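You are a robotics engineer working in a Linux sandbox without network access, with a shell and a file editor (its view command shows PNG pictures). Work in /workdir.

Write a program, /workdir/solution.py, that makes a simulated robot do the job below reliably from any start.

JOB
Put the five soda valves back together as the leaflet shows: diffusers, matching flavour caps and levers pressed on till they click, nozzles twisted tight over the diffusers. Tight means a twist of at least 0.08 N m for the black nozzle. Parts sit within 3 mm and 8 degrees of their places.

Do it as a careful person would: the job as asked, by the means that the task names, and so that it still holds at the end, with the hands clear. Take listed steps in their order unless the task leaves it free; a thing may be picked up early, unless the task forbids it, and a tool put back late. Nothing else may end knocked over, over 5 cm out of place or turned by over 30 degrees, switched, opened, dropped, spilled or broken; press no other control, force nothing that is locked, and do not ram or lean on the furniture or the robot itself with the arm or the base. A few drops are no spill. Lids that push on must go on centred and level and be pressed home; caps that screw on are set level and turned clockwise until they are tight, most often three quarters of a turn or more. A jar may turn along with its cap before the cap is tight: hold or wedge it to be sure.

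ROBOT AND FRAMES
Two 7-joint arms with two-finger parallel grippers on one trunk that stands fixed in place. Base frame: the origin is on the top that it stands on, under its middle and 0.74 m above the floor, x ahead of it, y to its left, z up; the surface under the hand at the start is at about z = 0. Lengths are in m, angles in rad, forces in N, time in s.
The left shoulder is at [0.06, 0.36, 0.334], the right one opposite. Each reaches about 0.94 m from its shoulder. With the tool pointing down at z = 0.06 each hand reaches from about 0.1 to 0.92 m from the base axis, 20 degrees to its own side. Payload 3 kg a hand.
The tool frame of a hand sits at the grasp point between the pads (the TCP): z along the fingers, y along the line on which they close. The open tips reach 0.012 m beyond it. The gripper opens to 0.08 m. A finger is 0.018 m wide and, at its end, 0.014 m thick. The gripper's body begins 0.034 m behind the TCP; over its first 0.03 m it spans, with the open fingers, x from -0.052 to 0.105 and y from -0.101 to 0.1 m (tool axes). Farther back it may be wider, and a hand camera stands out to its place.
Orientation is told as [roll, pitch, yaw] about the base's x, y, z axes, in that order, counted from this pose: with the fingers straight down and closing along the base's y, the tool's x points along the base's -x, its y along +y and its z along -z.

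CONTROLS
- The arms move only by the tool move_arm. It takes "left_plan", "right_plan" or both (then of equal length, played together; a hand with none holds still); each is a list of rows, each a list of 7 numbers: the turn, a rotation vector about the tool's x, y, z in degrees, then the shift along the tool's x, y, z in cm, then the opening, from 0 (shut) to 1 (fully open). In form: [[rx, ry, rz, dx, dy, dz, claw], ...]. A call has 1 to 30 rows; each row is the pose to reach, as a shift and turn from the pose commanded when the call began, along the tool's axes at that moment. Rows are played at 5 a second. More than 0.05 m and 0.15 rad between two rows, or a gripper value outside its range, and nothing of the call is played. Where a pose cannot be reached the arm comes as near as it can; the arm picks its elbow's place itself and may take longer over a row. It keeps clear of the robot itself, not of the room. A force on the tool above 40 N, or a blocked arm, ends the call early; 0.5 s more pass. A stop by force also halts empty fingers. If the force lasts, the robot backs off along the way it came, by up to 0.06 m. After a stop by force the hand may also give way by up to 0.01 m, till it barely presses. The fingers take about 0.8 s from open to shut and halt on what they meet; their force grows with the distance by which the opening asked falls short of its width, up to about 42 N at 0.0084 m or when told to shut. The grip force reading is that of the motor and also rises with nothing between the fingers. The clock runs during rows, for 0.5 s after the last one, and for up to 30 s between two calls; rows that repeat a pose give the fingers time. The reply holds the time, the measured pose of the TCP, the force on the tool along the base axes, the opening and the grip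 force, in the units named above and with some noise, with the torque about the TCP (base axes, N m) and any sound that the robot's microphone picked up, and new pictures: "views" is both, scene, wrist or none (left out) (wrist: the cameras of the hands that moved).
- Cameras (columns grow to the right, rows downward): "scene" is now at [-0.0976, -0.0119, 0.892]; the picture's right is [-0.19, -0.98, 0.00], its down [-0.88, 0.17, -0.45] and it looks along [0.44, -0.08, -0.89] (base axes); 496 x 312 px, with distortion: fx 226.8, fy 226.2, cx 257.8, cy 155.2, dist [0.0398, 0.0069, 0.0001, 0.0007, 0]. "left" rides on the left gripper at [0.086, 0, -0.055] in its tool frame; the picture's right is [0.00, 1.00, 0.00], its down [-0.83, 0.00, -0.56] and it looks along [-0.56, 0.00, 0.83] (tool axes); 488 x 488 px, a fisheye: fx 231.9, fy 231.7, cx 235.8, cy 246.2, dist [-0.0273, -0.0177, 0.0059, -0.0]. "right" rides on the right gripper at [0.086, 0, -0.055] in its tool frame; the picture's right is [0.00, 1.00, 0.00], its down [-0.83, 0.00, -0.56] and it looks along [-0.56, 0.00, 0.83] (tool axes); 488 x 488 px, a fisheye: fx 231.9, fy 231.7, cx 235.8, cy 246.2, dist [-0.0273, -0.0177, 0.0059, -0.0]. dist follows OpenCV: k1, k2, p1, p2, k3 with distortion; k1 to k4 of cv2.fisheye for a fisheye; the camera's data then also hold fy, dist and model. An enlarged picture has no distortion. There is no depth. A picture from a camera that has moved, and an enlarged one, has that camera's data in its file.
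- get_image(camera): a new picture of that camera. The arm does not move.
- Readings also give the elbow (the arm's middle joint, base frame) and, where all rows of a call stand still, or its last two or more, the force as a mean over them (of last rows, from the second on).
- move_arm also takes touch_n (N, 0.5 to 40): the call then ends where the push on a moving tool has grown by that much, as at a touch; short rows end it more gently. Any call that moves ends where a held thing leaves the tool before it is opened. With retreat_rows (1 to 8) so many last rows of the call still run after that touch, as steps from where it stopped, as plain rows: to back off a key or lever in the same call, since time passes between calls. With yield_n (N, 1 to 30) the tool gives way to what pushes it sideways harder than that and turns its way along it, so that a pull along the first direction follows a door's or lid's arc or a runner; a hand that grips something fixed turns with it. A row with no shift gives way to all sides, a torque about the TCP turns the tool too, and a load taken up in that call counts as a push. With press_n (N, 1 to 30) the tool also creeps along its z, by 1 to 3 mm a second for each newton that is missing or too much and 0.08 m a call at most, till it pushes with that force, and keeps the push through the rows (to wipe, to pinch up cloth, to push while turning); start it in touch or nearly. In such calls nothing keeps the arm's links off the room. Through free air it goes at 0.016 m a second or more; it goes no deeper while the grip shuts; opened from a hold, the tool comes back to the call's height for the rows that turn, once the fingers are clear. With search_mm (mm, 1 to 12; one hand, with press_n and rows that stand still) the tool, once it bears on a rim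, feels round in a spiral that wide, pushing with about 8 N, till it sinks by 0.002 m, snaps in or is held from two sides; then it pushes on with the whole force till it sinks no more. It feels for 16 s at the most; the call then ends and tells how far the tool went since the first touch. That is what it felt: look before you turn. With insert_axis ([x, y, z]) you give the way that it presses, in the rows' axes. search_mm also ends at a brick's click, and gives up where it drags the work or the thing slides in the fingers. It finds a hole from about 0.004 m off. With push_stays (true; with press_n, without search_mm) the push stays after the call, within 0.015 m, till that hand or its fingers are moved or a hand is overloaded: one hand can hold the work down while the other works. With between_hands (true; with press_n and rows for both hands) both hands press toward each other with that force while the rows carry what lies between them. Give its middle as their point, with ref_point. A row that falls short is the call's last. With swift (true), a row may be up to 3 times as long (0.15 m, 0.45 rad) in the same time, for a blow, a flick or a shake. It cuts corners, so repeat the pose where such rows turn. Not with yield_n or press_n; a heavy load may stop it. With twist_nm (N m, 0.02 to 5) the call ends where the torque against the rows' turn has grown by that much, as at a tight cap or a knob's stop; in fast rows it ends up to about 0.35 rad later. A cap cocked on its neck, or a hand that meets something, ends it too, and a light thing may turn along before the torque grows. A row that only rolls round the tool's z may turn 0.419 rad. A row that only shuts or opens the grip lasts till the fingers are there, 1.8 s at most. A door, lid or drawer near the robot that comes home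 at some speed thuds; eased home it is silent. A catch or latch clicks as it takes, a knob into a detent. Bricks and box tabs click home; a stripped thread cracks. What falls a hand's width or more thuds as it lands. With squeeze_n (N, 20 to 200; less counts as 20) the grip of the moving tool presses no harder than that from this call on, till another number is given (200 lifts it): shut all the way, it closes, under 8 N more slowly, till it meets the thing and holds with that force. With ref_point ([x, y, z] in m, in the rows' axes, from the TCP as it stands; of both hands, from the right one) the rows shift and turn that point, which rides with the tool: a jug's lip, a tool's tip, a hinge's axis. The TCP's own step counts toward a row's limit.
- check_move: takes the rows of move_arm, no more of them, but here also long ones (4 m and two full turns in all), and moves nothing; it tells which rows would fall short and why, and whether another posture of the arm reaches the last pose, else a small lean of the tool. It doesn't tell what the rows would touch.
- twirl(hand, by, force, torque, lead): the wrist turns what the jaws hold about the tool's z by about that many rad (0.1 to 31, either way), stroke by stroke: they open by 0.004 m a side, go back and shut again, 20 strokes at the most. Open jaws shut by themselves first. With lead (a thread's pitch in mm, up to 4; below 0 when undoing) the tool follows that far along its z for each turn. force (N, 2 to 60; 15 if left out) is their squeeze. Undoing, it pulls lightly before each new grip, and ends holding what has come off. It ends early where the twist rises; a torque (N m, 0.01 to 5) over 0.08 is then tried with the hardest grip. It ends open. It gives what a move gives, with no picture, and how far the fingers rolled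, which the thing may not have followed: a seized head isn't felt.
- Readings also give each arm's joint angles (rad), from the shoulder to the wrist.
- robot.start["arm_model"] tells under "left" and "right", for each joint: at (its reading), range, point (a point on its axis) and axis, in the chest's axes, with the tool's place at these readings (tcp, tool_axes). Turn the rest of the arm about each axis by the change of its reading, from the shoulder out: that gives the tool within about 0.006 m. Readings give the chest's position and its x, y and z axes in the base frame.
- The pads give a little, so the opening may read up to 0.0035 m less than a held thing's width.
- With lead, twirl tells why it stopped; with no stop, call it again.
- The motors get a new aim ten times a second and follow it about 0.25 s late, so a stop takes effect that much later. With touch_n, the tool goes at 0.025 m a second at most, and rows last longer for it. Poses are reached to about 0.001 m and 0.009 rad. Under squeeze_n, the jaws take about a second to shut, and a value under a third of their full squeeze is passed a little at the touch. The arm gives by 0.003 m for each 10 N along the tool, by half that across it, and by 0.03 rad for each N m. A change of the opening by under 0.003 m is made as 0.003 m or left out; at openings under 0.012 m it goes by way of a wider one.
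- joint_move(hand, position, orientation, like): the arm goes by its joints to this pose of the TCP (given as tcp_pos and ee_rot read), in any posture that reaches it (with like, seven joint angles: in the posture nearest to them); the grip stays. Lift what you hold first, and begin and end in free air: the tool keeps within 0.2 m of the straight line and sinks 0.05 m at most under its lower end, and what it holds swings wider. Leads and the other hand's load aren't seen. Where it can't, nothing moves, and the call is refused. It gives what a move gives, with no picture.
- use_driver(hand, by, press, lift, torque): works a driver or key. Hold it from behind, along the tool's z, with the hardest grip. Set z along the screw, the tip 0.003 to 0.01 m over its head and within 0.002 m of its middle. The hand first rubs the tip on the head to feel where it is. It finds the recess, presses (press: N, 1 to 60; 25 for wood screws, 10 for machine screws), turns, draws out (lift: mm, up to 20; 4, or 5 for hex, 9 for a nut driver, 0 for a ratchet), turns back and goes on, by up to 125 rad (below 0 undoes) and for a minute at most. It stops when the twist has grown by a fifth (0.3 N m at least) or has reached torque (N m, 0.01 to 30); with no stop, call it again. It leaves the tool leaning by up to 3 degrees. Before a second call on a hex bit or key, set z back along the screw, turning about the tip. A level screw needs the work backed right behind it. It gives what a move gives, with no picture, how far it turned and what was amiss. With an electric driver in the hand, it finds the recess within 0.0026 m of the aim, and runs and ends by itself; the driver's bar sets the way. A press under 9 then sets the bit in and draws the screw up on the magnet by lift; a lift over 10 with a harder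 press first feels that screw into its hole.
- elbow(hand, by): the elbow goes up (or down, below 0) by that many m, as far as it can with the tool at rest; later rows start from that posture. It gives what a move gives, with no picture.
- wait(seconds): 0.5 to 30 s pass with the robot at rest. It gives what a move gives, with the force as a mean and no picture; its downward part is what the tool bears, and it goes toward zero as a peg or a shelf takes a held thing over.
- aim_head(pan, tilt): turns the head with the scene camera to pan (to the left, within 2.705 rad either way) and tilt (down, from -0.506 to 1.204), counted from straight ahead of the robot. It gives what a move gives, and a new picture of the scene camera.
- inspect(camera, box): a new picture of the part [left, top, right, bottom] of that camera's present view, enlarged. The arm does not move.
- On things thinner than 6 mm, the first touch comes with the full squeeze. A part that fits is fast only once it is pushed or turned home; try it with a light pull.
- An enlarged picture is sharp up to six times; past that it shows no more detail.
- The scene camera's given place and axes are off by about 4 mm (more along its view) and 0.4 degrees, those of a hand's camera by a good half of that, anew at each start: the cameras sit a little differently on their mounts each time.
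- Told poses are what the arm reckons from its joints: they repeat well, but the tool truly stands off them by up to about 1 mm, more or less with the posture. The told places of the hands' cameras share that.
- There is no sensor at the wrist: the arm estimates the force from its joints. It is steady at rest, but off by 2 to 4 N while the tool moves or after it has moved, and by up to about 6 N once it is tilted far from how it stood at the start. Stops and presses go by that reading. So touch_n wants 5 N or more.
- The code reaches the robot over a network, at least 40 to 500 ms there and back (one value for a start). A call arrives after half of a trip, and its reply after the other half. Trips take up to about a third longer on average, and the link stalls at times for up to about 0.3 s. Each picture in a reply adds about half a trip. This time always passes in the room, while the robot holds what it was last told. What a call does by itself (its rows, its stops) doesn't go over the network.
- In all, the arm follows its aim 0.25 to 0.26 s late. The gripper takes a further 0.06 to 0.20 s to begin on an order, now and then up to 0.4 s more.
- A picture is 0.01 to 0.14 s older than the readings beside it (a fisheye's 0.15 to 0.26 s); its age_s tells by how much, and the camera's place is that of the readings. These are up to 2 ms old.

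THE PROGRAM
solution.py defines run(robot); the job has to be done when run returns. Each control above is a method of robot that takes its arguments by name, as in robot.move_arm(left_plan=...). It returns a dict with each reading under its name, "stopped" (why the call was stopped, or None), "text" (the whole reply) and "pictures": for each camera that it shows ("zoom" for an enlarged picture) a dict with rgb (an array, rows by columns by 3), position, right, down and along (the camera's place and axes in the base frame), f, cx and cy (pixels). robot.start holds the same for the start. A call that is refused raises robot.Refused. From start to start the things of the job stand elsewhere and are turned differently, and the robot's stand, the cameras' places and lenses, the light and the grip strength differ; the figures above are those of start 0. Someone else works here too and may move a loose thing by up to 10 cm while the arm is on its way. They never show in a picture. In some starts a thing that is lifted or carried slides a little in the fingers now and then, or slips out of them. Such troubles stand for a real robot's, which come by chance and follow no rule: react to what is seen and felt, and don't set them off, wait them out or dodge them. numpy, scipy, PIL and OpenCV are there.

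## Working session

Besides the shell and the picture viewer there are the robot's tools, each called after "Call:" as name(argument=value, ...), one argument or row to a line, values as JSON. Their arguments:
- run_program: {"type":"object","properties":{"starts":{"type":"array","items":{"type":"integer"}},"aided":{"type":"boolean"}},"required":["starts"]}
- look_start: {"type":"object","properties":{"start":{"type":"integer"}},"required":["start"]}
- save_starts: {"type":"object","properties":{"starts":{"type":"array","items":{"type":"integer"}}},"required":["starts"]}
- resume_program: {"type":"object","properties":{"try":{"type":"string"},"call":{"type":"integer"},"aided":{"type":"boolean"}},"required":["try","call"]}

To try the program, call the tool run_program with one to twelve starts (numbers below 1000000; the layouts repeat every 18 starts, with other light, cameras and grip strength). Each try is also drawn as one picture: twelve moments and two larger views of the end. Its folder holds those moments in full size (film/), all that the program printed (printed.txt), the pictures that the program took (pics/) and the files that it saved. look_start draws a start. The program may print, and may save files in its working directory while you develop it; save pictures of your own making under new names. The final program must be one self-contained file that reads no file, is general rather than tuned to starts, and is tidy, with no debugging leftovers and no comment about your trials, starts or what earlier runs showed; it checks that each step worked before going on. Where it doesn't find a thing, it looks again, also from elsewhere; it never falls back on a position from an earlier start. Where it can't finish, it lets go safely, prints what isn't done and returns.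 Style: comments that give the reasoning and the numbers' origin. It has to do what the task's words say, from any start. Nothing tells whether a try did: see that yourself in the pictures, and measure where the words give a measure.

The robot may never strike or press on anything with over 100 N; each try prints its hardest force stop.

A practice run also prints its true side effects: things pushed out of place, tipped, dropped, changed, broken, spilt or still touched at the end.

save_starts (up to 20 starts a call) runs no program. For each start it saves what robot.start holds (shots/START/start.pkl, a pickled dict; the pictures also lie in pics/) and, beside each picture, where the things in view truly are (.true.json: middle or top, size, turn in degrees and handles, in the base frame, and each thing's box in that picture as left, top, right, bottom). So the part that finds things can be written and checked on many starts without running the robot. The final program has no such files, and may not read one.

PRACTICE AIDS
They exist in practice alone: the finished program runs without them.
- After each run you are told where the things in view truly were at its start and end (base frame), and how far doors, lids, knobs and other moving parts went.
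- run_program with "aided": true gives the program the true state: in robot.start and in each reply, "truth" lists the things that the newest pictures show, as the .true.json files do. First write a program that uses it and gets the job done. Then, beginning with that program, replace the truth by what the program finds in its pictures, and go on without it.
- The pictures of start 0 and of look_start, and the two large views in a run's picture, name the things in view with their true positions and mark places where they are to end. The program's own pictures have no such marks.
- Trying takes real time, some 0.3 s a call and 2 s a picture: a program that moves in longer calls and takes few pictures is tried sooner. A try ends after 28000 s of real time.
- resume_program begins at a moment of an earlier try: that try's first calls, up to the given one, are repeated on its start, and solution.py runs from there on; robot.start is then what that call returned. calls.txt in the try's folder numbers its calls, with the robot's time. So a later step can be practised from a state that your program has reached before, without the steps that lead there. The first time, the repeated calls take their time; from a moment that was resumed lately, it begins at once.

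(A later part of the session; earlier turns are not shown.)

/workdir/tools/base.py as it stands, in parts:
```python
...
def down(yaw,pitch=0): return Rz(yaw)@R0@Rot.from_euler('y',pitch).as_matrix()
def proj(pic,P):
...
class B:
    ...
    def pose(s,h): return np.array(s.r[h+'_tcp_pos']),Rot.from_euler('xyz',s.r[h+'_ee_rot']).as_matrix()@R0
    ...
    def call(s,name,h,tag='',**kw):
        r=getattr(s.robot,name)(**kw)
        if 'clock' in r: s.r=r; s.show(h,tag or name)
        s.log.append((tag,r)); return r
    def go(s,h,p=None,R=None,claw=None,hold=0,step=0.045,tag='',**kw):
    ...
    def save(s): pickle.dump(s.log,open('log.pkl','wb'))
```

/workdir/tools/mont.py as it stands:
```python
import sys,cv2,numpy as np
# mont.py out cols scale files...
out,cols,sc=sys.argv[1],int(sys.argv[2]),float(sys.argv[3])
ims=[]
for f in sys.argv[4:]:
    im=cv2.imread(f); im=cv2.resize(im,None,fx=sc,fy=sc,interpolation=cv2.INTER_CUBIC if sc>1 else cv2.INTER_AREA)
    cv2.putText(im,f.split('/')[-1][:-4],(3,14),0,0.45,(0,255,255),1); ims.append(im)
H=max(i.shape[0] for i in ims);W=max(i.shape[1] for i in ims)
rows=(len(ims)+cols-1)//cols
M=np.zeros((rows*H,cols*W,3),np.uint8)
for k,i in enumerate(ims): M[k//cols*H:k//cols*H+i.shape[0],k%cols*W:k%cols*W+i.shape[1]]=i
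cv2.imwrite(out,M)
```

```bash
cd /workdir; D=$(ls -d runs/* | tail -1); head -8 $D/printed.txt
```

```text
move_arm 2.6 [0.5002, 0.3599, 0.3003] [0.0, 0.0, 0.001] [1.6, -1.3, -1.3] [0.22, 0.2, -0.1] 0.08 0.0 None []
-90 0  | -20: r3 0.117/0.192 the robot's b | 0: r3 0.123/0.175 the robot's b | 15: r3 0.138/0.244 the robot's b | 30: r3 0.140/0.297 the robot's b | 45: r3 0.143/0.401 the robot's b
-90 45  | -20: r3 0.101/0.14 joint 6 at it | 0: r3 0.095/0.105 the robot's b | 15: r3 0.109/0.157 the robot's b | 30: r3 0.106/0.175 the robot's b | 45: r3 0.101/0.227 the robot's b
-90 90  | -20: r3 0.094/0.122 joint 4, 6 at | 0: r3 0.132/0.192 the robot's b | 15: r3 0.134/0.227 the robot's b | 30: r3 0.135/0.279 the robot's b | 45: r3 0.134/0.349 the robot's b
-90 179  | -20: r2 0.068/0.157 the robot's b | 0: r2 0.068/0.157 the robot's b | 15: r2 0.068/0.157 the robot's b | 30: r2 0.068/0.157 the robot's b | 45: r2 0.068/0.157 the robot's b
-45 0  | -20: r4 0.232/0.0 the robot's b | 0: r4 0.214/0.0 the robot's b | 15: r4 0.206/0.0 the robot's b | 30: r4 0.165/0.0 the robot's b | 45: r4 0.138/0.0 the robot's b
-45 45  | -20: r4 0.217/0.0 the robot's b | 0: r4 0.178/0.0 the robot's b | 15: r4 0.168/0.0 joint 4 at it | 30: r4 0.157/0.0 the robot's b | 45: r4 0.140/0.0 the robot's b
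-45 90  | -20: r4 0.231/0.0 the robot's b | 0: r4 0.206/0.0 the robot's b | 15: r4 0.205/0.0 joint 4, 7 at | 30: r4 0.171/0.0 the robot's b | 45: r4 0.153/0.0 the robot's b
```

```bash
cd /workdir; cat tools/base.py > solution.py; cat >> solution.py <<'EOF'
def run(robot):
    b=B(robot); h='left'
    def tr():
        b.cmd[h]=b.pose(h)
        r=b.go(h,views='wrist',hold=2)
        print('   TRUE',[(t['centre'],t['yaw'],t['tilt'],t['foot_top_z']) for t in r['truth'] if 'nozzle' in t['name'] and t['centre'][2]>0.05])
    b.go(h,hold=8,press_n=6,tag='press'); tr()
    b.go(h,R=down(-0.6),press_n=5,hold=2,tag='turn'); tr()
    b.go(h,R=down(-1.2),press_n=5,hold=2,tag='turn'); tr()
    for tq in (0.05,0.09,0.12,0.2,0.3,0.45,0.7,1.2):
        b.call('twirl',h,'twirl %.2f'%tq,hand=h,by=8,force=20,torque=tq); b.claw[h]=b.r[h+'_finger_gap']/0.08; tr()
    b.save()
EOF
```

```text
(no output)
```

Call:
resume_program(
  try="runs/006_start0",
  call=25,
  aided=true,
)

```text
start 0: the program ran to its end; ended at 216 s after 22 calls; force stops 0; side effects: none; picture: runs/009_start0/film.png
truly, at the start (base frame, m): white diffuser middle [0.347, 0.097, 0.011], turned -175.0 degrees; white diffuser middle [0.278, -0.041, 0.011], turned -128.0 degrees; white diffuser middle [0.594, 0.296, 0.011], turned 70.0 degrees; white diffuser middle [0.493, -0.026, 0.011], turned 111.0 degrees; white diffuser middle [0.472, 0.039, 0.011], turned -174.0 degrees; black nozzle middle [0.39, 0.275, 0.022], turned -32.0 degrees; black nozzle middle [0.264, 0.014, 0.022], turned -69.0 degrees; black nozzle middle [0.32, 0.166, 0.022], turned -40.0 degrees; black nozzle middle [0.17, 0.027, 0.022], turned 72.0 degrees; black nozzle middle [0.484, -0.176, 0.022],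 turned 136.0 degrees; brown flavour cap middle [0.272, -0.472, 0.009], turned -142.0 degrees; orange flavour cap middle [0.512, -0.323, 0.009], turned 150.0 degrees; blue flavour cap middle [0.342, -0.353, 0.009], turned -178.0 degrees; green flavour cap middle [0.247, -0.219, 0.009], turned 23.0 degrees; red flavour cap middle [0.365, -0.476, 0.009], turned 130.0 degrees; cup lever middle [0.425, -0.405, 0.05], turned -90.0 degrees
truly, at the end (base frame, m): white diffuser middle [0.278, -0.041, 0.011], turned -128.0 degrees; white diffuser middle [0.594, 0.296, 0.011], turned 70.0 degrees; white diffuser middle [0.493, -0.026, 0.011], turned 111.0 degrees; white diffuser middle [0.472, 0.039, 0.011], turned -174.0 degrees; black nozzle middle [0.264, 0.014, 0.022], turned -69.0 degrees; black nozzle middle [0.365, 0.006, 0.072], turned 141.0 degrees; black nozzle middle [0.17, 0.027, 0.022], turned 72.0 degrees; black nozzle middle [0.484, -0.176, 0.022], turned 136.0 degrees; brown flavour cap middle [0.272, -0.472, 0.009], turned -142.0 degrees; orange flavour cap middle [0.512, -0.323, 0.009], turned 150.0 degrees; blue flavour cap middle [0.342, -0.353, 0.009], turned -178.0 degrees; green flavour cap middle [0.247, -0.219, 0.009], turned 23.0 degrees; red flavour cap middle [0.365, -0.476, 0.009], turned 130.0 degrees; cup lever middle [0.425, -0.405, 0.05], turned -90.0 degrees; cup lever middle [0.425, -0.465, 0.05], turned -90.0 degrees; cup lever middle [0.425, -0.525, 0.05], turned -90.0 degrees
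 ['fingers rolled: 0.035', 'strokes: 2']
move_arm 78.1 [0.3651, 0.0066, 0.0695] [0.005, -0.007, -1.899] [2.2, 1.8, 0.5] [-0.17, 0.21, 0.05] 0.0513 0.2 None []
   TRUE [([0.365, 0.006, 0.072], 151.0, 0, [0.05, 0.093])]
twirl 0.12 91.9 [0.3652, 0.0068, 0.0691] [0.005, -0.005, -1.991] [2.0, 0.2, -0.6] [-0.07, 0.2, 0.08] 0.0513 0.0 the twist at the wrist rose to the torque asked for ['fingers rolled: 0.017', 'strokes: 2']
move_arm 93.0 [0.3652, 0.0068, 0.0691] [0.005, -0.005, -1.991] [2.0, 0.1, -0.5] [-0.08, 0.21, 0.08] 0.0513 0.0 None []
   TRUE [([0.365, 0.006, 0.072], 145.0, 0, [0.05, 0.093])]
twirl 0.20 107.2 [0.3651, 0.0064, 0.0689] [0.0, -0.009, -2.274] [2.1, 0.6, -0.1] [-0.02, 0.3, -0.13] 0.0518 0.1 the twist at the wrist rose to the torque asked for ['fingers rolled: 0.157', 'strokes: 2']
move_arm 108.3 [0.3651, 0.0064, 0.0689] [0.0, -0.009, -2.274] [2.0, 0.7, 0.0] [-0.02, 0.28, -0.11] 0.0518 0.0 None []
   TRUE [([0.365, 0.006, 0.072], 142.0, 0, [0.05, 0.093])]
twirl 0.30 121.7 [0.3656, 0.0067, 0.0687] [0.0, -0.009, -2.464] [0.4, 2.7, 1.2] [-0.18, -0.14, -0.06] 0.0504 0.1 the twist at the wrist rose to the torque asked for ['fingers rolled: 0.017', 'strokes: 2']
move_arm 122.9 [0.3656, 0.0067, 0.0687] [0.0, -0.009, -2.464] [0.3, 2.8, 1.3] [-0.19, -0.16, -0.07] 0.0504 0.1 None []
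   TRUE [([0.365, 0.006, 0.072], 142.0, 0, [0.05, 0.093])]
twirl 0.45 155.1 [0.364, 0.0052, 0.0714] [-0.002, -0.002, -2.33] [2.4, 0.9, -0.8] [0.13, 0.25, 0.21] 0.0518 0.1 the twist at the wrist rose to the torque asked for ['fingers rolled: 3.718', 'strokes: 3']
move_arm 156.2 [0.364, 0.0052, 0.0714] [-0.002, -0.002, -2.33] [2.5, 0.9, -0.8] [0.13, 0.25, 0.21] 0.0518 0.2 None []
   TRUE [([0.365, 0.006, 0.072], 141.0, 0, [0.05, 0.093])]
twirl 0.70 185.4 [0.365, 0.006, 0.0732] [0.0, 0.007, -1.828] [1.3, 1.4, 0.8] [-0.12, 0.31, 0.03] 0.0503 0.1 the twist at the wrist rose to the torque asked for ['fingers rolled: 2.513', 'strokes: 4']
move_arm 186.6 [0.365, 0.006, 0.0732] [0.0, 0.007, -1.828] [1.4, 1.4, 0.8] [-0.12, 0.32, 0.03] 0.0503 0.2 None []
   TRUE [([0.365, 0.006, 0.072], 140.0, 0, [0.05, 0.093])]
twirl 1.20 215.2 [0.365, 0.0057, 0.0749] [0.0, 0.007, -1.567] [0.6, 2.3, -0.1] [-0.1, 0.16, 0.04] 0.0498 0.1 it turns too hard, or the strokes slip, at about 0.91 N m ['fingers rolled: 2.321', 'strokes: 4']
move_arm 216.4 [0.365, 0.0057, 0.0749] [0.0, 0.007, -1.567] [0.6, 2.4, -0.1] [-0.11, 0.16, 0.03] 0.0498 0.0 None []
   TRUE [([0.365, 0.006, 0.072], 141.0, 0, [0.05, 0.093])]
```

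```bash
cd /workdir; D=$(ls -d runs/* | tail -1); grep -v ^move_arm $D/printed.txt | head -16
```

```text
press 38.7 [0.3638, 0.0063, 0.0723] [0.002, 0.0, 0.001] [1.2, 0.7, 0.9] [-0.13, 0.2, 0.03] 0.0324 41.8 None []
   TRUE [([0.365, 0.006, 0.074], -40.0, 0, [0.053, 0.096])]
turn 41.9 [0.3641, 0.0068, 0.0719] [0.0, 0.002, -0.595] [-4.4, 7.7, 5.2] [-0.34, 0.04, 0.09] 0.0324 41.4 None []
   TRUE [([0.365, 0.006, 0.074], -74.0, 0, [0.052, 0.095])]
turn 45.0 [0.3648, 0.0074, 0.0714] [0.0, 0.0, -1.201] [0.3, 4.1, 3.4] [-0.09, 0.25, -0.09] 0.0324 41.9 None []
   TRUE [([0.365, 0.006, 0.073], -109.0, 0, [0.052, 0.095])]
twirl 0.05 61.8 [0.365, 0.0064, 0.0698] [0.005, -0.007, -1.84] [1.6, 1.7, -1.8] [-0.19, -0.01, -0.06] 0.0503 0.1 the twist at the wrist rose to the torque asked for ['fingers rolled: 1.536', 'strokes: 3']
   TRUE [([0.365, 0.006, 0.072], 155.0, 0, [0.05, 0.093])]
twirl 0.09 77.0 [0.3651, 0.0066, 0.0695] [0.005, -0.007, -1.899] [2.2, 1.9, 0.5] [-0.2, 0.22, 0.05] 0.0513 0.0 the twist at the wrist rose to the torque asked for ['fingers rolled: 0.035', 'strokes: 2']
   TRUE [([0.365, 0.006, 0.072], 151.0, 0, [0.05, 0.093])]
twirl 0.12 91.9 [0.3652, 0.0068, 0.0691] [0.005, -0.005, -1.991] [2.0, 0.2, -0.6] [-0.07, 0.2, 0.08] 0.0513 0.0 the twist at the wrist rose to the torque asked for ['fingers rolled: 0.017', 'strokes: 2']
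   TRUE [([0.365, 0.006, 0.072], 145.0, 0, [0.05, 0.093])]
twirl 0.20 107.2 [0.3651, 0.0064, 0.0689] [0.0, -0.009, -2.274] [2.1, 0.6, -0.1] [-0.02, 0.3, -0.13] 0.0518 0.1 the twist at the wrist rose to the torque asked for ['fingers rolled: 0.157', 'strokes: 2']
   TRUE [([0.365, 0.006, 0.072], 142.0, 0, [0.05, 0.093])]
twirl 0.30 121.7 [0.3656, 0.0067, 0.0687] [0.0, -0.009, -2.464] [0.4, 2.7, 1.2] [-0.18, -0.14, -0.06] 0.0504 0.1 the twist at the wrist rose to the torque asked for ['fingers rolled: 0.017', 'strokes: 2']
   TRUE [([0.365, 0.006, 0.072], 142.0, 0, [0.05, 0.093])]
```

```bash
cd /workdir; cat tools/base.py > solution.py; cat >> solution.py <<'EOF'
def run(robot):
    b=B(robot); b.show=lambda *a:None
    for h,s in (('left',1),('right',-1)):
        p,R=b.pose(h)
        b.go(h,[p[0],p[1],0.42])
        r=b.go(h,[0.31,0.36*s,0.62],down(0,np.radians(22)),hold=2,step=0.035,views='wrist',tag='rest'+h); print(r[h+'_tcp_pos'],r[h+'_joint angles'],r[h+'_elbow'],r['stopped'],'reach' in r['text'])
    def view(cam,pic,x0,x1,y0,y1):
        P=np.array([[x,y,0] for x in (x0,x1) for y in (y0,y1)])-pic['position']
        a=P@pic['right']/(P@pic['along']); c=P@pic['down']/(P@pic['along'])
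        uv=proj(pic,np.array([pic['position']+pic['along']+pic['right']*u+pic['down']*v for u,v in ((a.min(),c.min()),(a.max(),c.max()))]))
        H,W=pic['rgb'].shape[:2]; box=np.clip(uv,0,[W,H]).ravel()
        z=b.call('inspect','left','zoom'+cam,camera=cam,box=[round(float(v),1) for v in box])['pictures']['zoom']
        b.log.append(('box',(box,a.min(),a.max(),c.min(),c.max())))
    b.call('aim_head','left','head',pan=0,tilt=1.05)
    pics={}
    for t,r in b.log: pics.update(r['pictures'])
    for h,s in (('left',1),('right',-1)):
        view(h,pics[h],0.04,0.72,0.05*s,0.7*s)
        view(h,pics[h],0.04,0.72,-0.3*s,0.3*s)
    for s in (1,-1): view('scene',pics['scene'],0.05,0.8,-0.1*s,0.75*s)
    b.save()
EOF
```

```text
(no output)
```

Call:
run_program(
  starts=[20,32],
  aided=true,
)

```text
start 20: the program ran to its end; ended at 16 s after 11 calls; force stops 0; side effects: none; picture: runs/010_start20/film.png
truly, at the start (base frame, m): white diffuser middle [0.506, 0.412, 0.011], turned 57.0 degrees; white diffuser middle [0.21, 0.555, 0.011], turned -111.0 degrees; white diffuser middle [0.186, 0.122, 0.011], turned 153.0 degrees; white diffuser middle [0.221, 0.484, 0.011], turned -46.0 degrees; white diffuser middle [0.562, 0.479, 0.011], turned -135.0 degrees; black nozzle middle [0.525, 0.563, 0.022], turned 44.0 degrees; black nozzle middle [0.445, 0.321, 0.022], turned 105.0 degrees; black nozzle middle [0.166, 0.217, 0.022], turned -142.0 degrees; black nozzle middle [0.382, 0.402, 0.022], turned -19.0 degrees; black nozzle middle [0.416, 0.254, 0.022], turned 29.0 degrees; brown flavour cap middle [0.435, -0.044, 0.009], turned 72.0 degrees; orange flavour cap middle [0.413, -0.349, 0.009], turned -40.0 degrees; blue flavour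 cap middle [0.125, -0.219, 0.009], turned -131.0 degrees; green flavour cap middle [0.287, -0.234, 0.009], turned -19.0 degrees; red flavour cap middle [0.444, 0.056, 0.009], turned 17.0 degrees; cup lever middle [0.375, -0.155, 0.05], turned -90.0 degrees
truly, at the end (base frame, m): white diffuser middle [0.506, 0.412, 0.011], turned 57.0 degrees; white diffuser middle [0.21, 0.555, 0.011], turned -111.0 degrees; white diffuser middle [0.186, 0.122, 0.011], turned 153.0 degrees; white diffuser middle [0.221, 0.484, 0.011], turned -46.0 degrees; black nozzle middle [0.525, 0.563, 0.022], turned 44.0 degrees; black nozzle middle [0.445, 0.321, 0.022], turned 105.0 degrees; black nozzle middle [0.166, 0.217, 0.022], turned -142.0 degrees; black nozzle middle [0.382, 0.402, 0.022], turned -19.0 degrees; black nozzle middle [0.416, 0.254, 0.022], turned 29.0 degrees; brown flavour cap middle [0.435, -0.044, 0.009], turned 72.0 degrees; orange flavour cap middle [0.413, -0.349, 0.009], turned -40.0 degrees; blue flavour cap middle [0.125, -0.219, 0.009], turned -131.0 degrees; green flavour cap middle [0.287, -0.234, 0.009], turned -19.0 degrees; red flavour cap middle [0.444, 0.056, 0.009], turned 17.0 degrees; cup lever middle [0.375, -0.155, 0.05], turned -90.0 degrees; cup lever middle [0.375, -0.215, 0.05], turned -90.0 degrees
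[0.31, 0.3598, 0.6203] [-0.225, -0.555, 0.138, 1.799, 0.03, 2.271, -0.108] [-0.032, 0.3271, 0.6461] None False
[0.3095, -0.3603, 0.6195] [0.337, -0.567, -0.201, 1.803, -0.049, 2.272, 0.161] [-0.03, -0.409, 0.6438] None False

start 32: the program ran to its end; ended at 11 s after 11 calls; force stops 0; side effects: none; picture: runs/010_start32/film.png
truly, at the start (base frame, m): white diffuser middle [0.14, 0.042, 0.011], turned -130.0 degrees; white diffuser middle [0.222, 0.254, 0.011], turned 137.0 degrees; white diffuser middle [0.177, -0.186, 0.011], turned -93.0 degrees; white diffuser middle [0.444, 0.184, 0.011], turned 93.0 degrees; white diffuser middle [0.482, -0.001, 0.011], turned -30.0 degrees; black nozzle middle [0.247, 0.144, 0.022], turned -15.0 degrees; black nozzle middle [0.17, -0.024, 0.022], turned 42.0 degrees; black nozzle middle [0.364, 0.08, 0.022], turned -22.0 degrees; black nozzle middle [0.448, 0.091, 0.022], turned 90.0 degrees; black nozzle middle [0.241, -0.011, 0.022], turned 0.0 degrees; brown flavour cap middle [0.411, -0.44, 0.009], turned 109.0 degrees; orange flavour cap middle [0.206, -0.329, 0.009], turned 26.0 degrees; blue flavour cap middle [0.551, -0.562, 0.009], turned 43.0 degrees; green flavour cap middle [0.249, -0.67, 0.009], turned -32.0 degrees; red flavour cap middle [0.449, -0.278, 0.009], turned 95.0 degrees; cup lever middle [0.375, -0.505, 0.05], turned -90.0 degrees
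truly, at the end (base frame, m): white diffuser middle [0.14, 0.042, 0.011], turned -130.0 degrees; white diffuser middle [0.222, 0.254, 0.011], turned 137.0 degrees; white diffuser middle [0.177, -0.186, 0.011], turned -93.0 degrees; white diffuser middle [0.482, -0.001, 0.011], turned -30.0 degrees; black nozzle middle [0.247, 0.144, 0.022], turned -15.0 degrees; black nozzle middle [0.17, -0.024, 0.022], turned 42.0 degrees; black nozzle middle [0.364, 0.08, 0.022], turned -22.0 degrees; black nozzle middle [0.448, 0.091, 0.022], turned 90.0 degrees; black nozzle middle [0.241, -0.011, 0.022], turned 0.0 degrees; brown flavour cap middle [0.411, -0.44, 0.009], turned 109.0 degrees; orange flavour cap middle [0.206, -0.329, 0.009], turned 26.0 degrees; blue flavour cap middle [0.551, -0.562, 0.009], turned 43.0 degrees; green flavour cap middle [0.249, -0.67, 0.009], turned -32.0 degrees; red flavour cap middle [0.449, -0.278, 0.009], turned 95.0 degrees; cup lever middle [0.375, -0.505, 0.05], turned -90.0 degrees; cup lever middle [0.375, -0.565, 0.05], turned -90.0 degrees
[0.311, 0.3596, 0.6199] [0.41, -0.569, -0.244, 1.796, -0.059, 2.278, 0.195] [-0.026, 0.4189, 0.6431] None False
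[0.3099, -0.3605, 0.6199] [-0.14, -0.55, 0.082, 1.799, 0.021, 2.271, -0.063] [-0.0331, -0.3401, 0.646] None False
```

```bash
cd /workdir; ls -d runs/* | tail -2; python3 tools/mont.py /tmp/a.png 4 0.95 $(ls runs/*start20/pics/*.png | tail -9 | grep -v _left) ; python3 - <<'EOF'
import pickle,glob,numpy as np
L=pickle.load(open(glob.glob('/workdir/runs/*start20/log.pkl')[0],'rb'))
for (t,r),(t2,b) in zip(L,L[1:]):
    if t2=='box':
        z=r['pictures']['zoom'];H,W=z['rgb'].shape[:2]; print(np.round(b[0]),np.round(b[1:],3),np.round(np.array([-z['cx'],W-z['cx'],-z['cy'],H-z['cy']])/z['f'],3),z['f'])
EOF
```

```text
runs/010_start20
runs/010_start32
[140. 137. 342. 326.] [-0.488  0.524 -0.554  0.394] [-0.488  0.551 -0.604  0.434] 470.1
[ 64. 154. 219. 333.] [-1.035 -0.078 -0.553  0.395] [-1.089 -0.019 -0.553  0.517] 456.1
[132. 138. 335. 327.] [-0.531  0.483 -0.553  0.394] [-0.531  0.505 -0.595  0.44 ] 471.4
[252. 130. 412. 314.] [ 0.076  1.028 -0.553  0.394] [ 0.032  1.18  -0.754  0.395] 425.0
[ 44.  89. 286. 243.] [-0.882  0.118 -0.274  0.376] [-0.907  0.141 -0.283  0.376] 473.1
[230.  91. 473. 247.] [-0.117  0.885 -0.273  0.377] [-0.142  0.916 -0.273  0.392] 469.0
```

View /tmp/a.png

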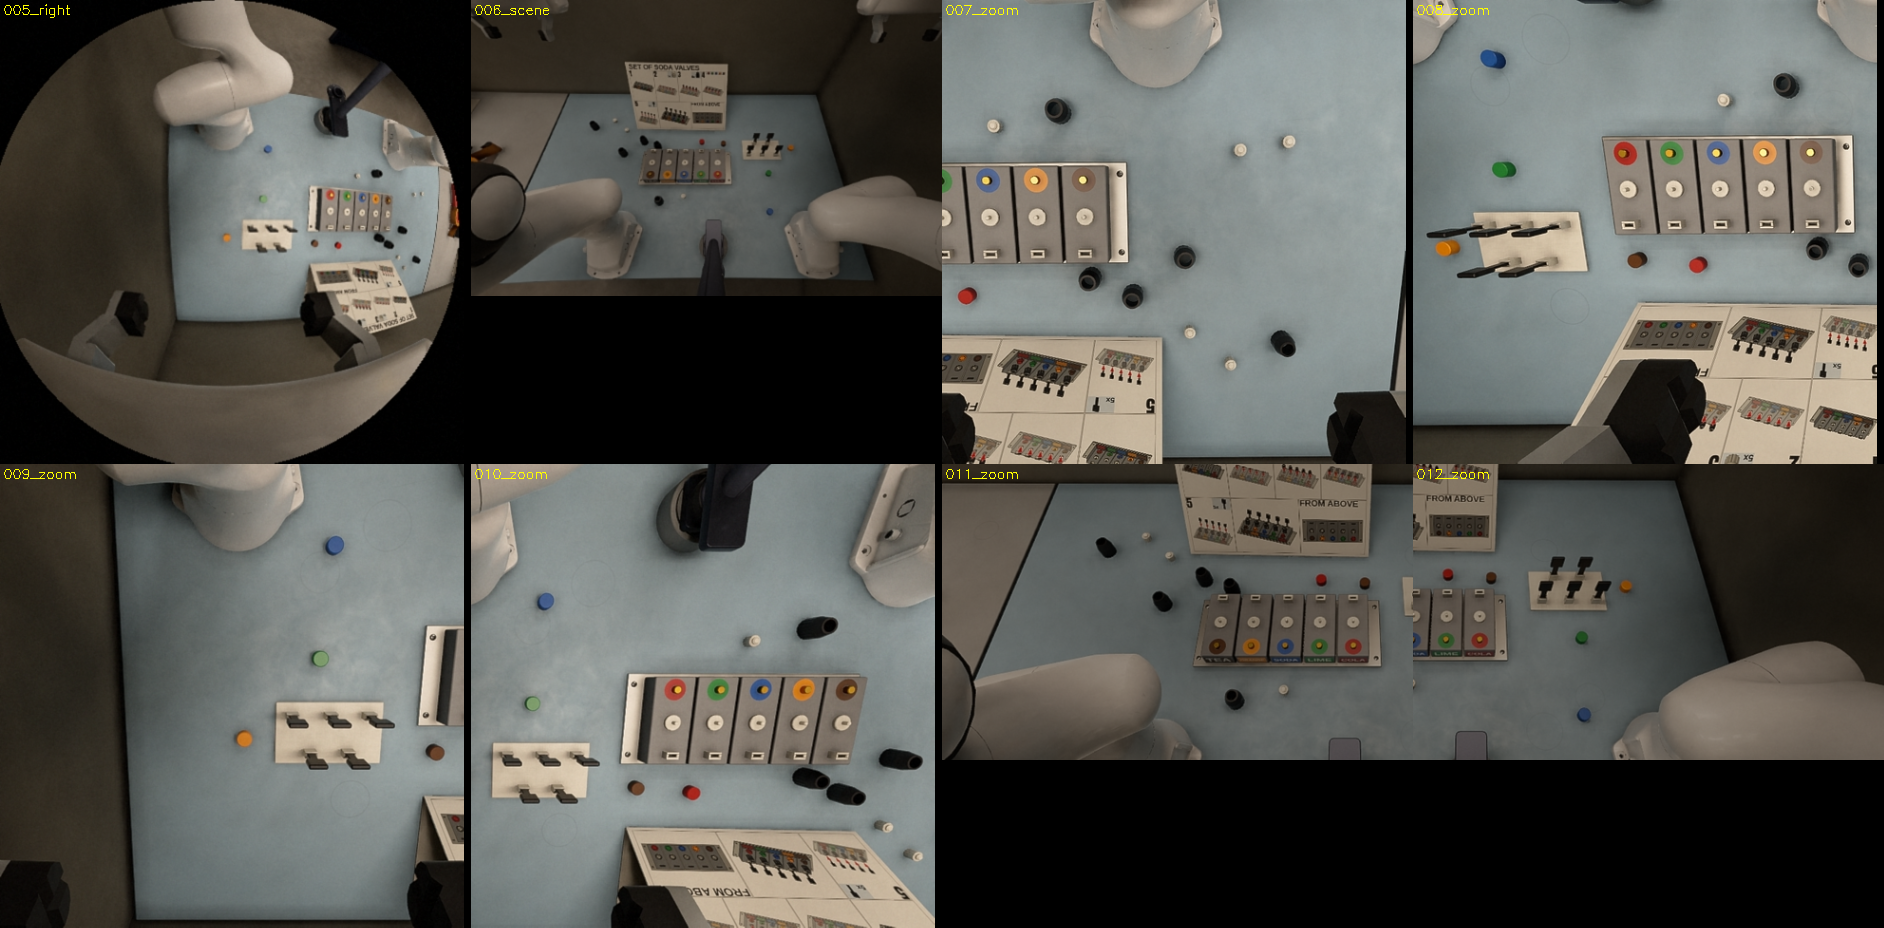

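```bash
cd /workdir; cat > /tmp/g.py <<'EOF'
import sys; sys.path.insert(0,'tools')
from base import *
L=pickle.load(open('runs/010_start20/log.pkl','rb'))
Z=[r['pictures']['zoom'] for t,r in L if t.startswith('zoom')]
head=[r['pictures']['scene'] for t,r in L if t=='head'][0]
fr=[r['pictures']['right'] for t,r in L if t=='restright'][0]
def draw(pic,polys,sc=2,crop=None):
    im=cv2.resize(pic['rgb'][...,::-1].copy(),None,fx=sc,fy=sc,interpolation=cv2.INTER_CUBIC); im=(255*(im/255.)**0.7).astype(np.uint8)
    for P in polys:
        P=np.array(P,float); P=np.concatenate([np.linspace(a,b,12) for a,b in zip(P,np.roll(P,-1,0))])
        cv2.polylines(im,[((proj(pic,P))*sc*16-8).astype(np.int32)],True,(0,0,255),1,cv2.LINE_AA,4)
    return im
def rect(x0,x1,y0,y1,z): return [(x0,y0,z),(x1,y0,z),(x1,y1,z),(x0,y1,z)]
def hit(pic,u,v,z=0):
    d=pic['along']+pic['right']*(u/0.95-pic['cx'])/pic['f']+pic['down']*(v/0.95-pic['cy'])/pic['f']; return np.round(pic['position']+d*(z-pic['position'][2])/d[2],4)
print('leaflet feet',hit(Z[0],1162-942,337),hit(Z[1],1638-1413,303),hit(Z[3],626-471,827-464))
print('rack',[hit(Z[2],u,v-464,0.006) for u,v in ((276,702),(383,702),(381,762),(275,763))])
print('plate',[hit(Z[3],u-471,v-464,0.004) for u,v in ((628,674),(620,763))],hit(Z[0],1126-942,163,0.004))
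print('table',hit(Z[2],136,918-464),hit(Z[0],1392-942,456))
for z in (0.22,0.24,0.26,0.28): print(z,hit(head,625-471,62,z),hit(head,727-471,65,z))
t=np.radians(20);H=0.30
polys=[[(0.505,-0.07,0),(0.505,0.35,0),(0.505+H*np.sin(t),0.35,H*np.cos(t)),(0.505+H*np.sin(t),-0.07,H*np.cos(t))],rect(0.35,0.46,-0.31,-0.12,0.006),rect(-0.06,0.06,-0.06,0.06,0),rect(-0.1,0.14,-0.46,-0.26,0)]
a=draw(head,polys,3)[100:900,250:1250];b=draw(fr,polys,2)[:800,176:]
cv2.imwrite('/tmp/a.png',np.hstack([a,b]))
EOF
python3 /tmp/g.py
```

```text
leaflet feet [0.5186 0.3657 0.    ] [ 0.5141 -0.0611  0.    ] [ 0.5135 -0.0509  0.    ]
rack [array([ 0.356 , -0.2995,  0.006 ]), array([ 0.3559, -0.1316,  0.006 ]), array([ 0.4538, -0.1281,  0.006 ]), array([ 0.4555, -0.2993,  0.006 ])]
plate [array([ 0.2397, -0.0735,  0.004 ]), array([ 0.3927, -0.0738,  0.004 ])] [0.2364 0.3111 0.004 ]
table [ 0.7417 -0.5389  0.    ] [0.7439 0.7742 0.    ]
0.22 [0.7325 0.4106 0.22  ] [ 0.7137 -0.0475  0.22  ]
0.24 [0.708  0.3984 0.24  ] [ 0.6898 -0.0461  0.24  ]
0.26 [0.6836 0.3863 0.26  ] [ 0.6659 -0.0447  0.26  ]
0.28 [0.6591 0.3741 0.28  ] [ 0.642  -0.0433  0.28  ]
```

View /tmp/a.png

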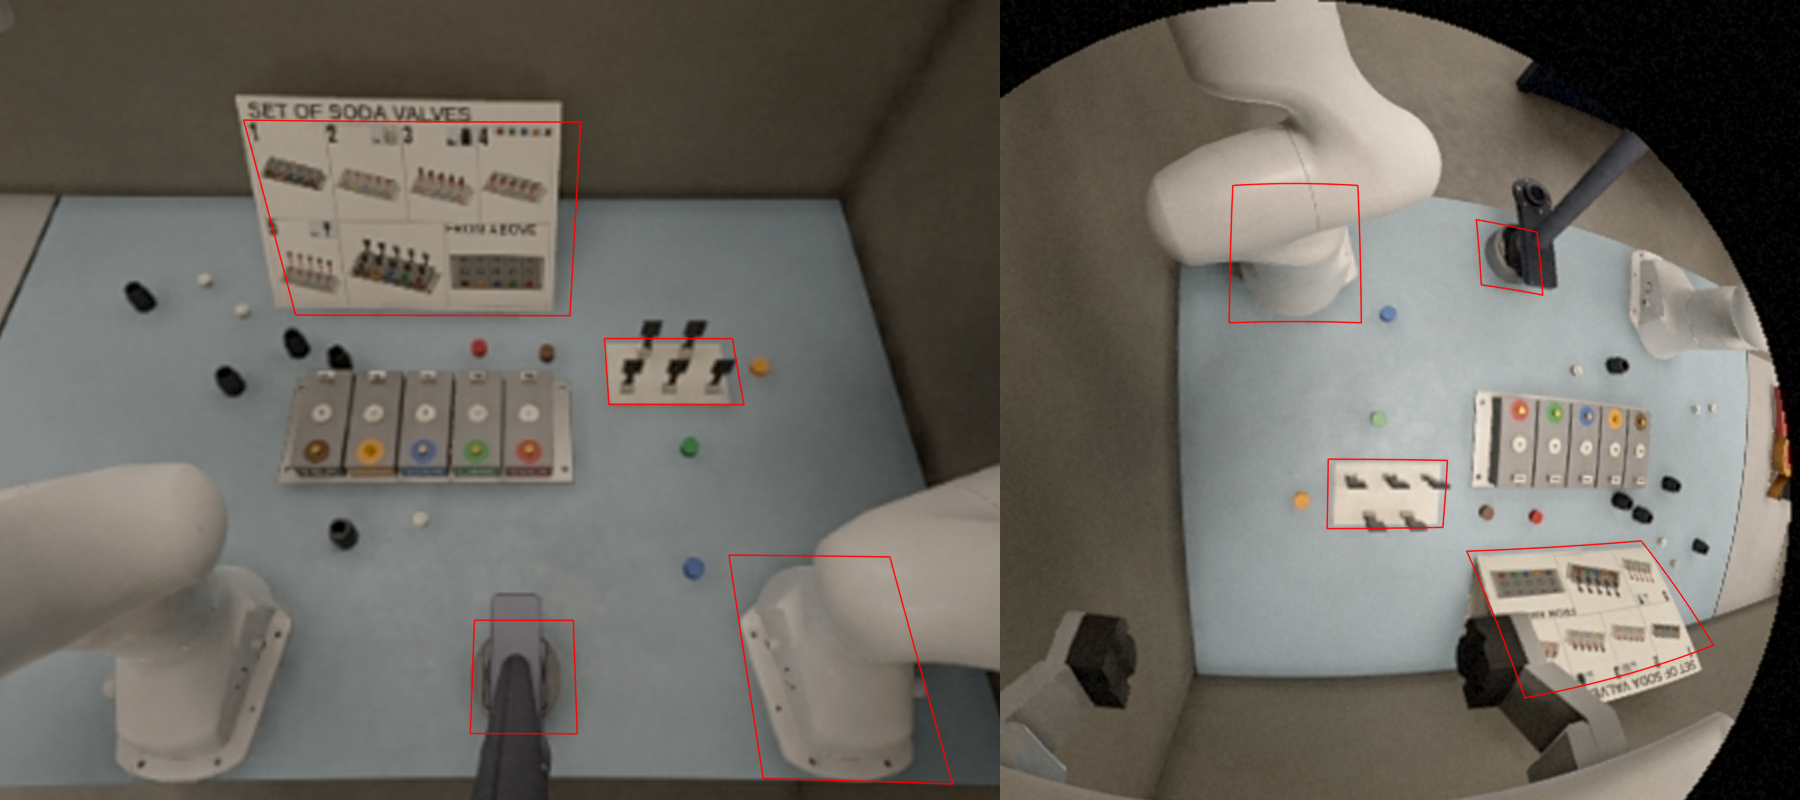

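```bash
cd /workdir; cat > /tmp/g.py <<'EOF'
import sys,json; sys.path.insert(0,'tools')
from base import *
from scipy.optimize import least_squares
from scipy.ndimage import map_coordinates
# pixel convention: warp the zoom into the fisheye and find the shift
for run,h in (('005','right'),('007','right')):
  L=pickle.load(open(f'runs/{run}_start0/log.pkl','rb'))
  for (t0,r0),(t,r) in zip(L,L[1:]):
    if h in r0['pictures'] and 'zoom' in r['pictures']:
        f,z=r0['pictures'][h],r['pictures']['zoom']
        v,u=np.mgrid[40:448:3,40:448:3]; P=z['position']+z['along']+((u.ravel()+.5-z['cx'])/z['f'])[:,None]*z['right']+((v.ravel()+.5-z['cy'])/z['f'])[:,None]*z['down']
        uv=proj(f,P); a=cv2.GaussianBlur(z['rgb'].mean(2),(0,0),3)[v,u].ravel(); g=f['rgb'].mean(2)
        s=least_squares(lambda x:map_coordinates(g,[uv[:,1]+x[1],uv[:,0]+x[0]],order=3)-x[2]*a-x[3],[0,0,1,0]); print(np.round(s.x,2),end=' ')
print()
S={}
def add(pic,things):
    rgb=cv2.GaussianBlur(pic['rgb'].astype(np.float32),(0,0),0.6)+2
    xx,yy=np.mgrid[0.15:0.7:0.01,-0.5:0.5:0.01]; uv=proj(pic,np.c_[xx.ravel(),yy.ravel(),0*xx.ravel()]).astype(int); H,W=rgb.shape[:2]
    ok=(uv[:,0]>=0)&(uv[:,0]<W)&(uv[:,1]>=0)&(uv[:,1]<H); c=rgb[uv[ok,1],uv[ok,0]]; c=c[c[:,1]>40]; br=np.log(c[:,2]/c[:,0]); T=np.median(c[br>np.percentile(br,85)-0.15],0)
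    S.setdefault('table',[]).append([np.log(T[0]/T[1]),np.log(T[2]/T[1]),T[1]/100])
    for t in things:
        if 'box' not in t: continue
        p=np.array(t['centre']); p[2]=0.016 if p[2]<0.04 else 0.08; u,v=proj(pic,p)[0]
        if not(0<u<W and 0<v<H) or not (t['box'][0]<u<t['box'][2] and t['box'][1]<v<t['box'][3]): continue
        c=rgb[int(v),int(u)]/T; S.setdefault(t['name'],[]).append([np.log(c[0]/c[1]),np.log(c[2]/c[1]),np.log(c[1])])
for s in range(18):
    d=pickle.load(open(f'shots/{s}/start.pkl','rb'))
    for c in ('left','right'): add(d['pictures'][c],json.load(open(f'shots/{s}/pics/000_{c}.true.json'))['things'])
for s in (20,32):
    for t,r in pickle.load(open(f'runs/010_start{s}/log.pkl','rb')):
        if t in('zoomleft','zoomright'): add(r['pictures']['zoom'],r['truth'])
M=np.full((700,1500,3),255,np.uint8); col=dict(white=(160,160,160),black=(0,0,0),cup=(255,0,255),brown=(30,70,120),orange=(0,160,255),blue=(255,0,0),green=(0,180,0),red=(0,0,255))
for g in np.arange(-3,3,0.25):
    for o in (0,750):
        x=int(o+280+g*180)
        if o<x<o+750: cv2.line(M,(x,0),(x,700),(230,230,230));cv2.putText(M,'%g'%g,(x,12),0,0.35,(0,0,0))
    y=int(250-g*180); cv2.line(M,(0,y),(1500,y),(230,230,230));cv2.putText(M,'%g'%g,(0,y),0,0.35,(0,0,0))
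for k,v in S.items():
    if k=='table': print(np.round(np.percentile(v,[0,50,100],axis=0),2)); continue
    for a,b,c in v: cv2.circle(M,(int(280+a*180),int(250-b*180)),3,col[k.split()[0]],-1); cv2.circle(M,(int(1030+a*180),int(250-c*180)),3,col[k.split()[0]],-1)
cv2.imwrite('/tmp/a.png',M)
EOF
python3 /tmp/g.py
```

```text
[-0.32 -0.43  1.   -2.24] [-0.44 -0.31  0.86  1.37] [-0.58 -0.43  1.05 -2.96] [-0.63 -0.37  0.97 -5.64] [-0.27 -0.92  0.84  6.64] [-0.62 -0.38  0.85  1.81] [-0.71 -0.66  0.86 -0.39] [-0.61 -0.7   0.84  2.52] [-0.71 -0.65  0.94  2.7 ] [-0.7  -0.28  0.84 -3.21] [-0.7  -0.63  1.03 -2.24] [-0.77 -0.45  0.87 -5.14] 
[[-0.18 -0.03  1.05]
 [-0.13  0.04  1.39]
 [-0.05  0.13  1.92]]
```

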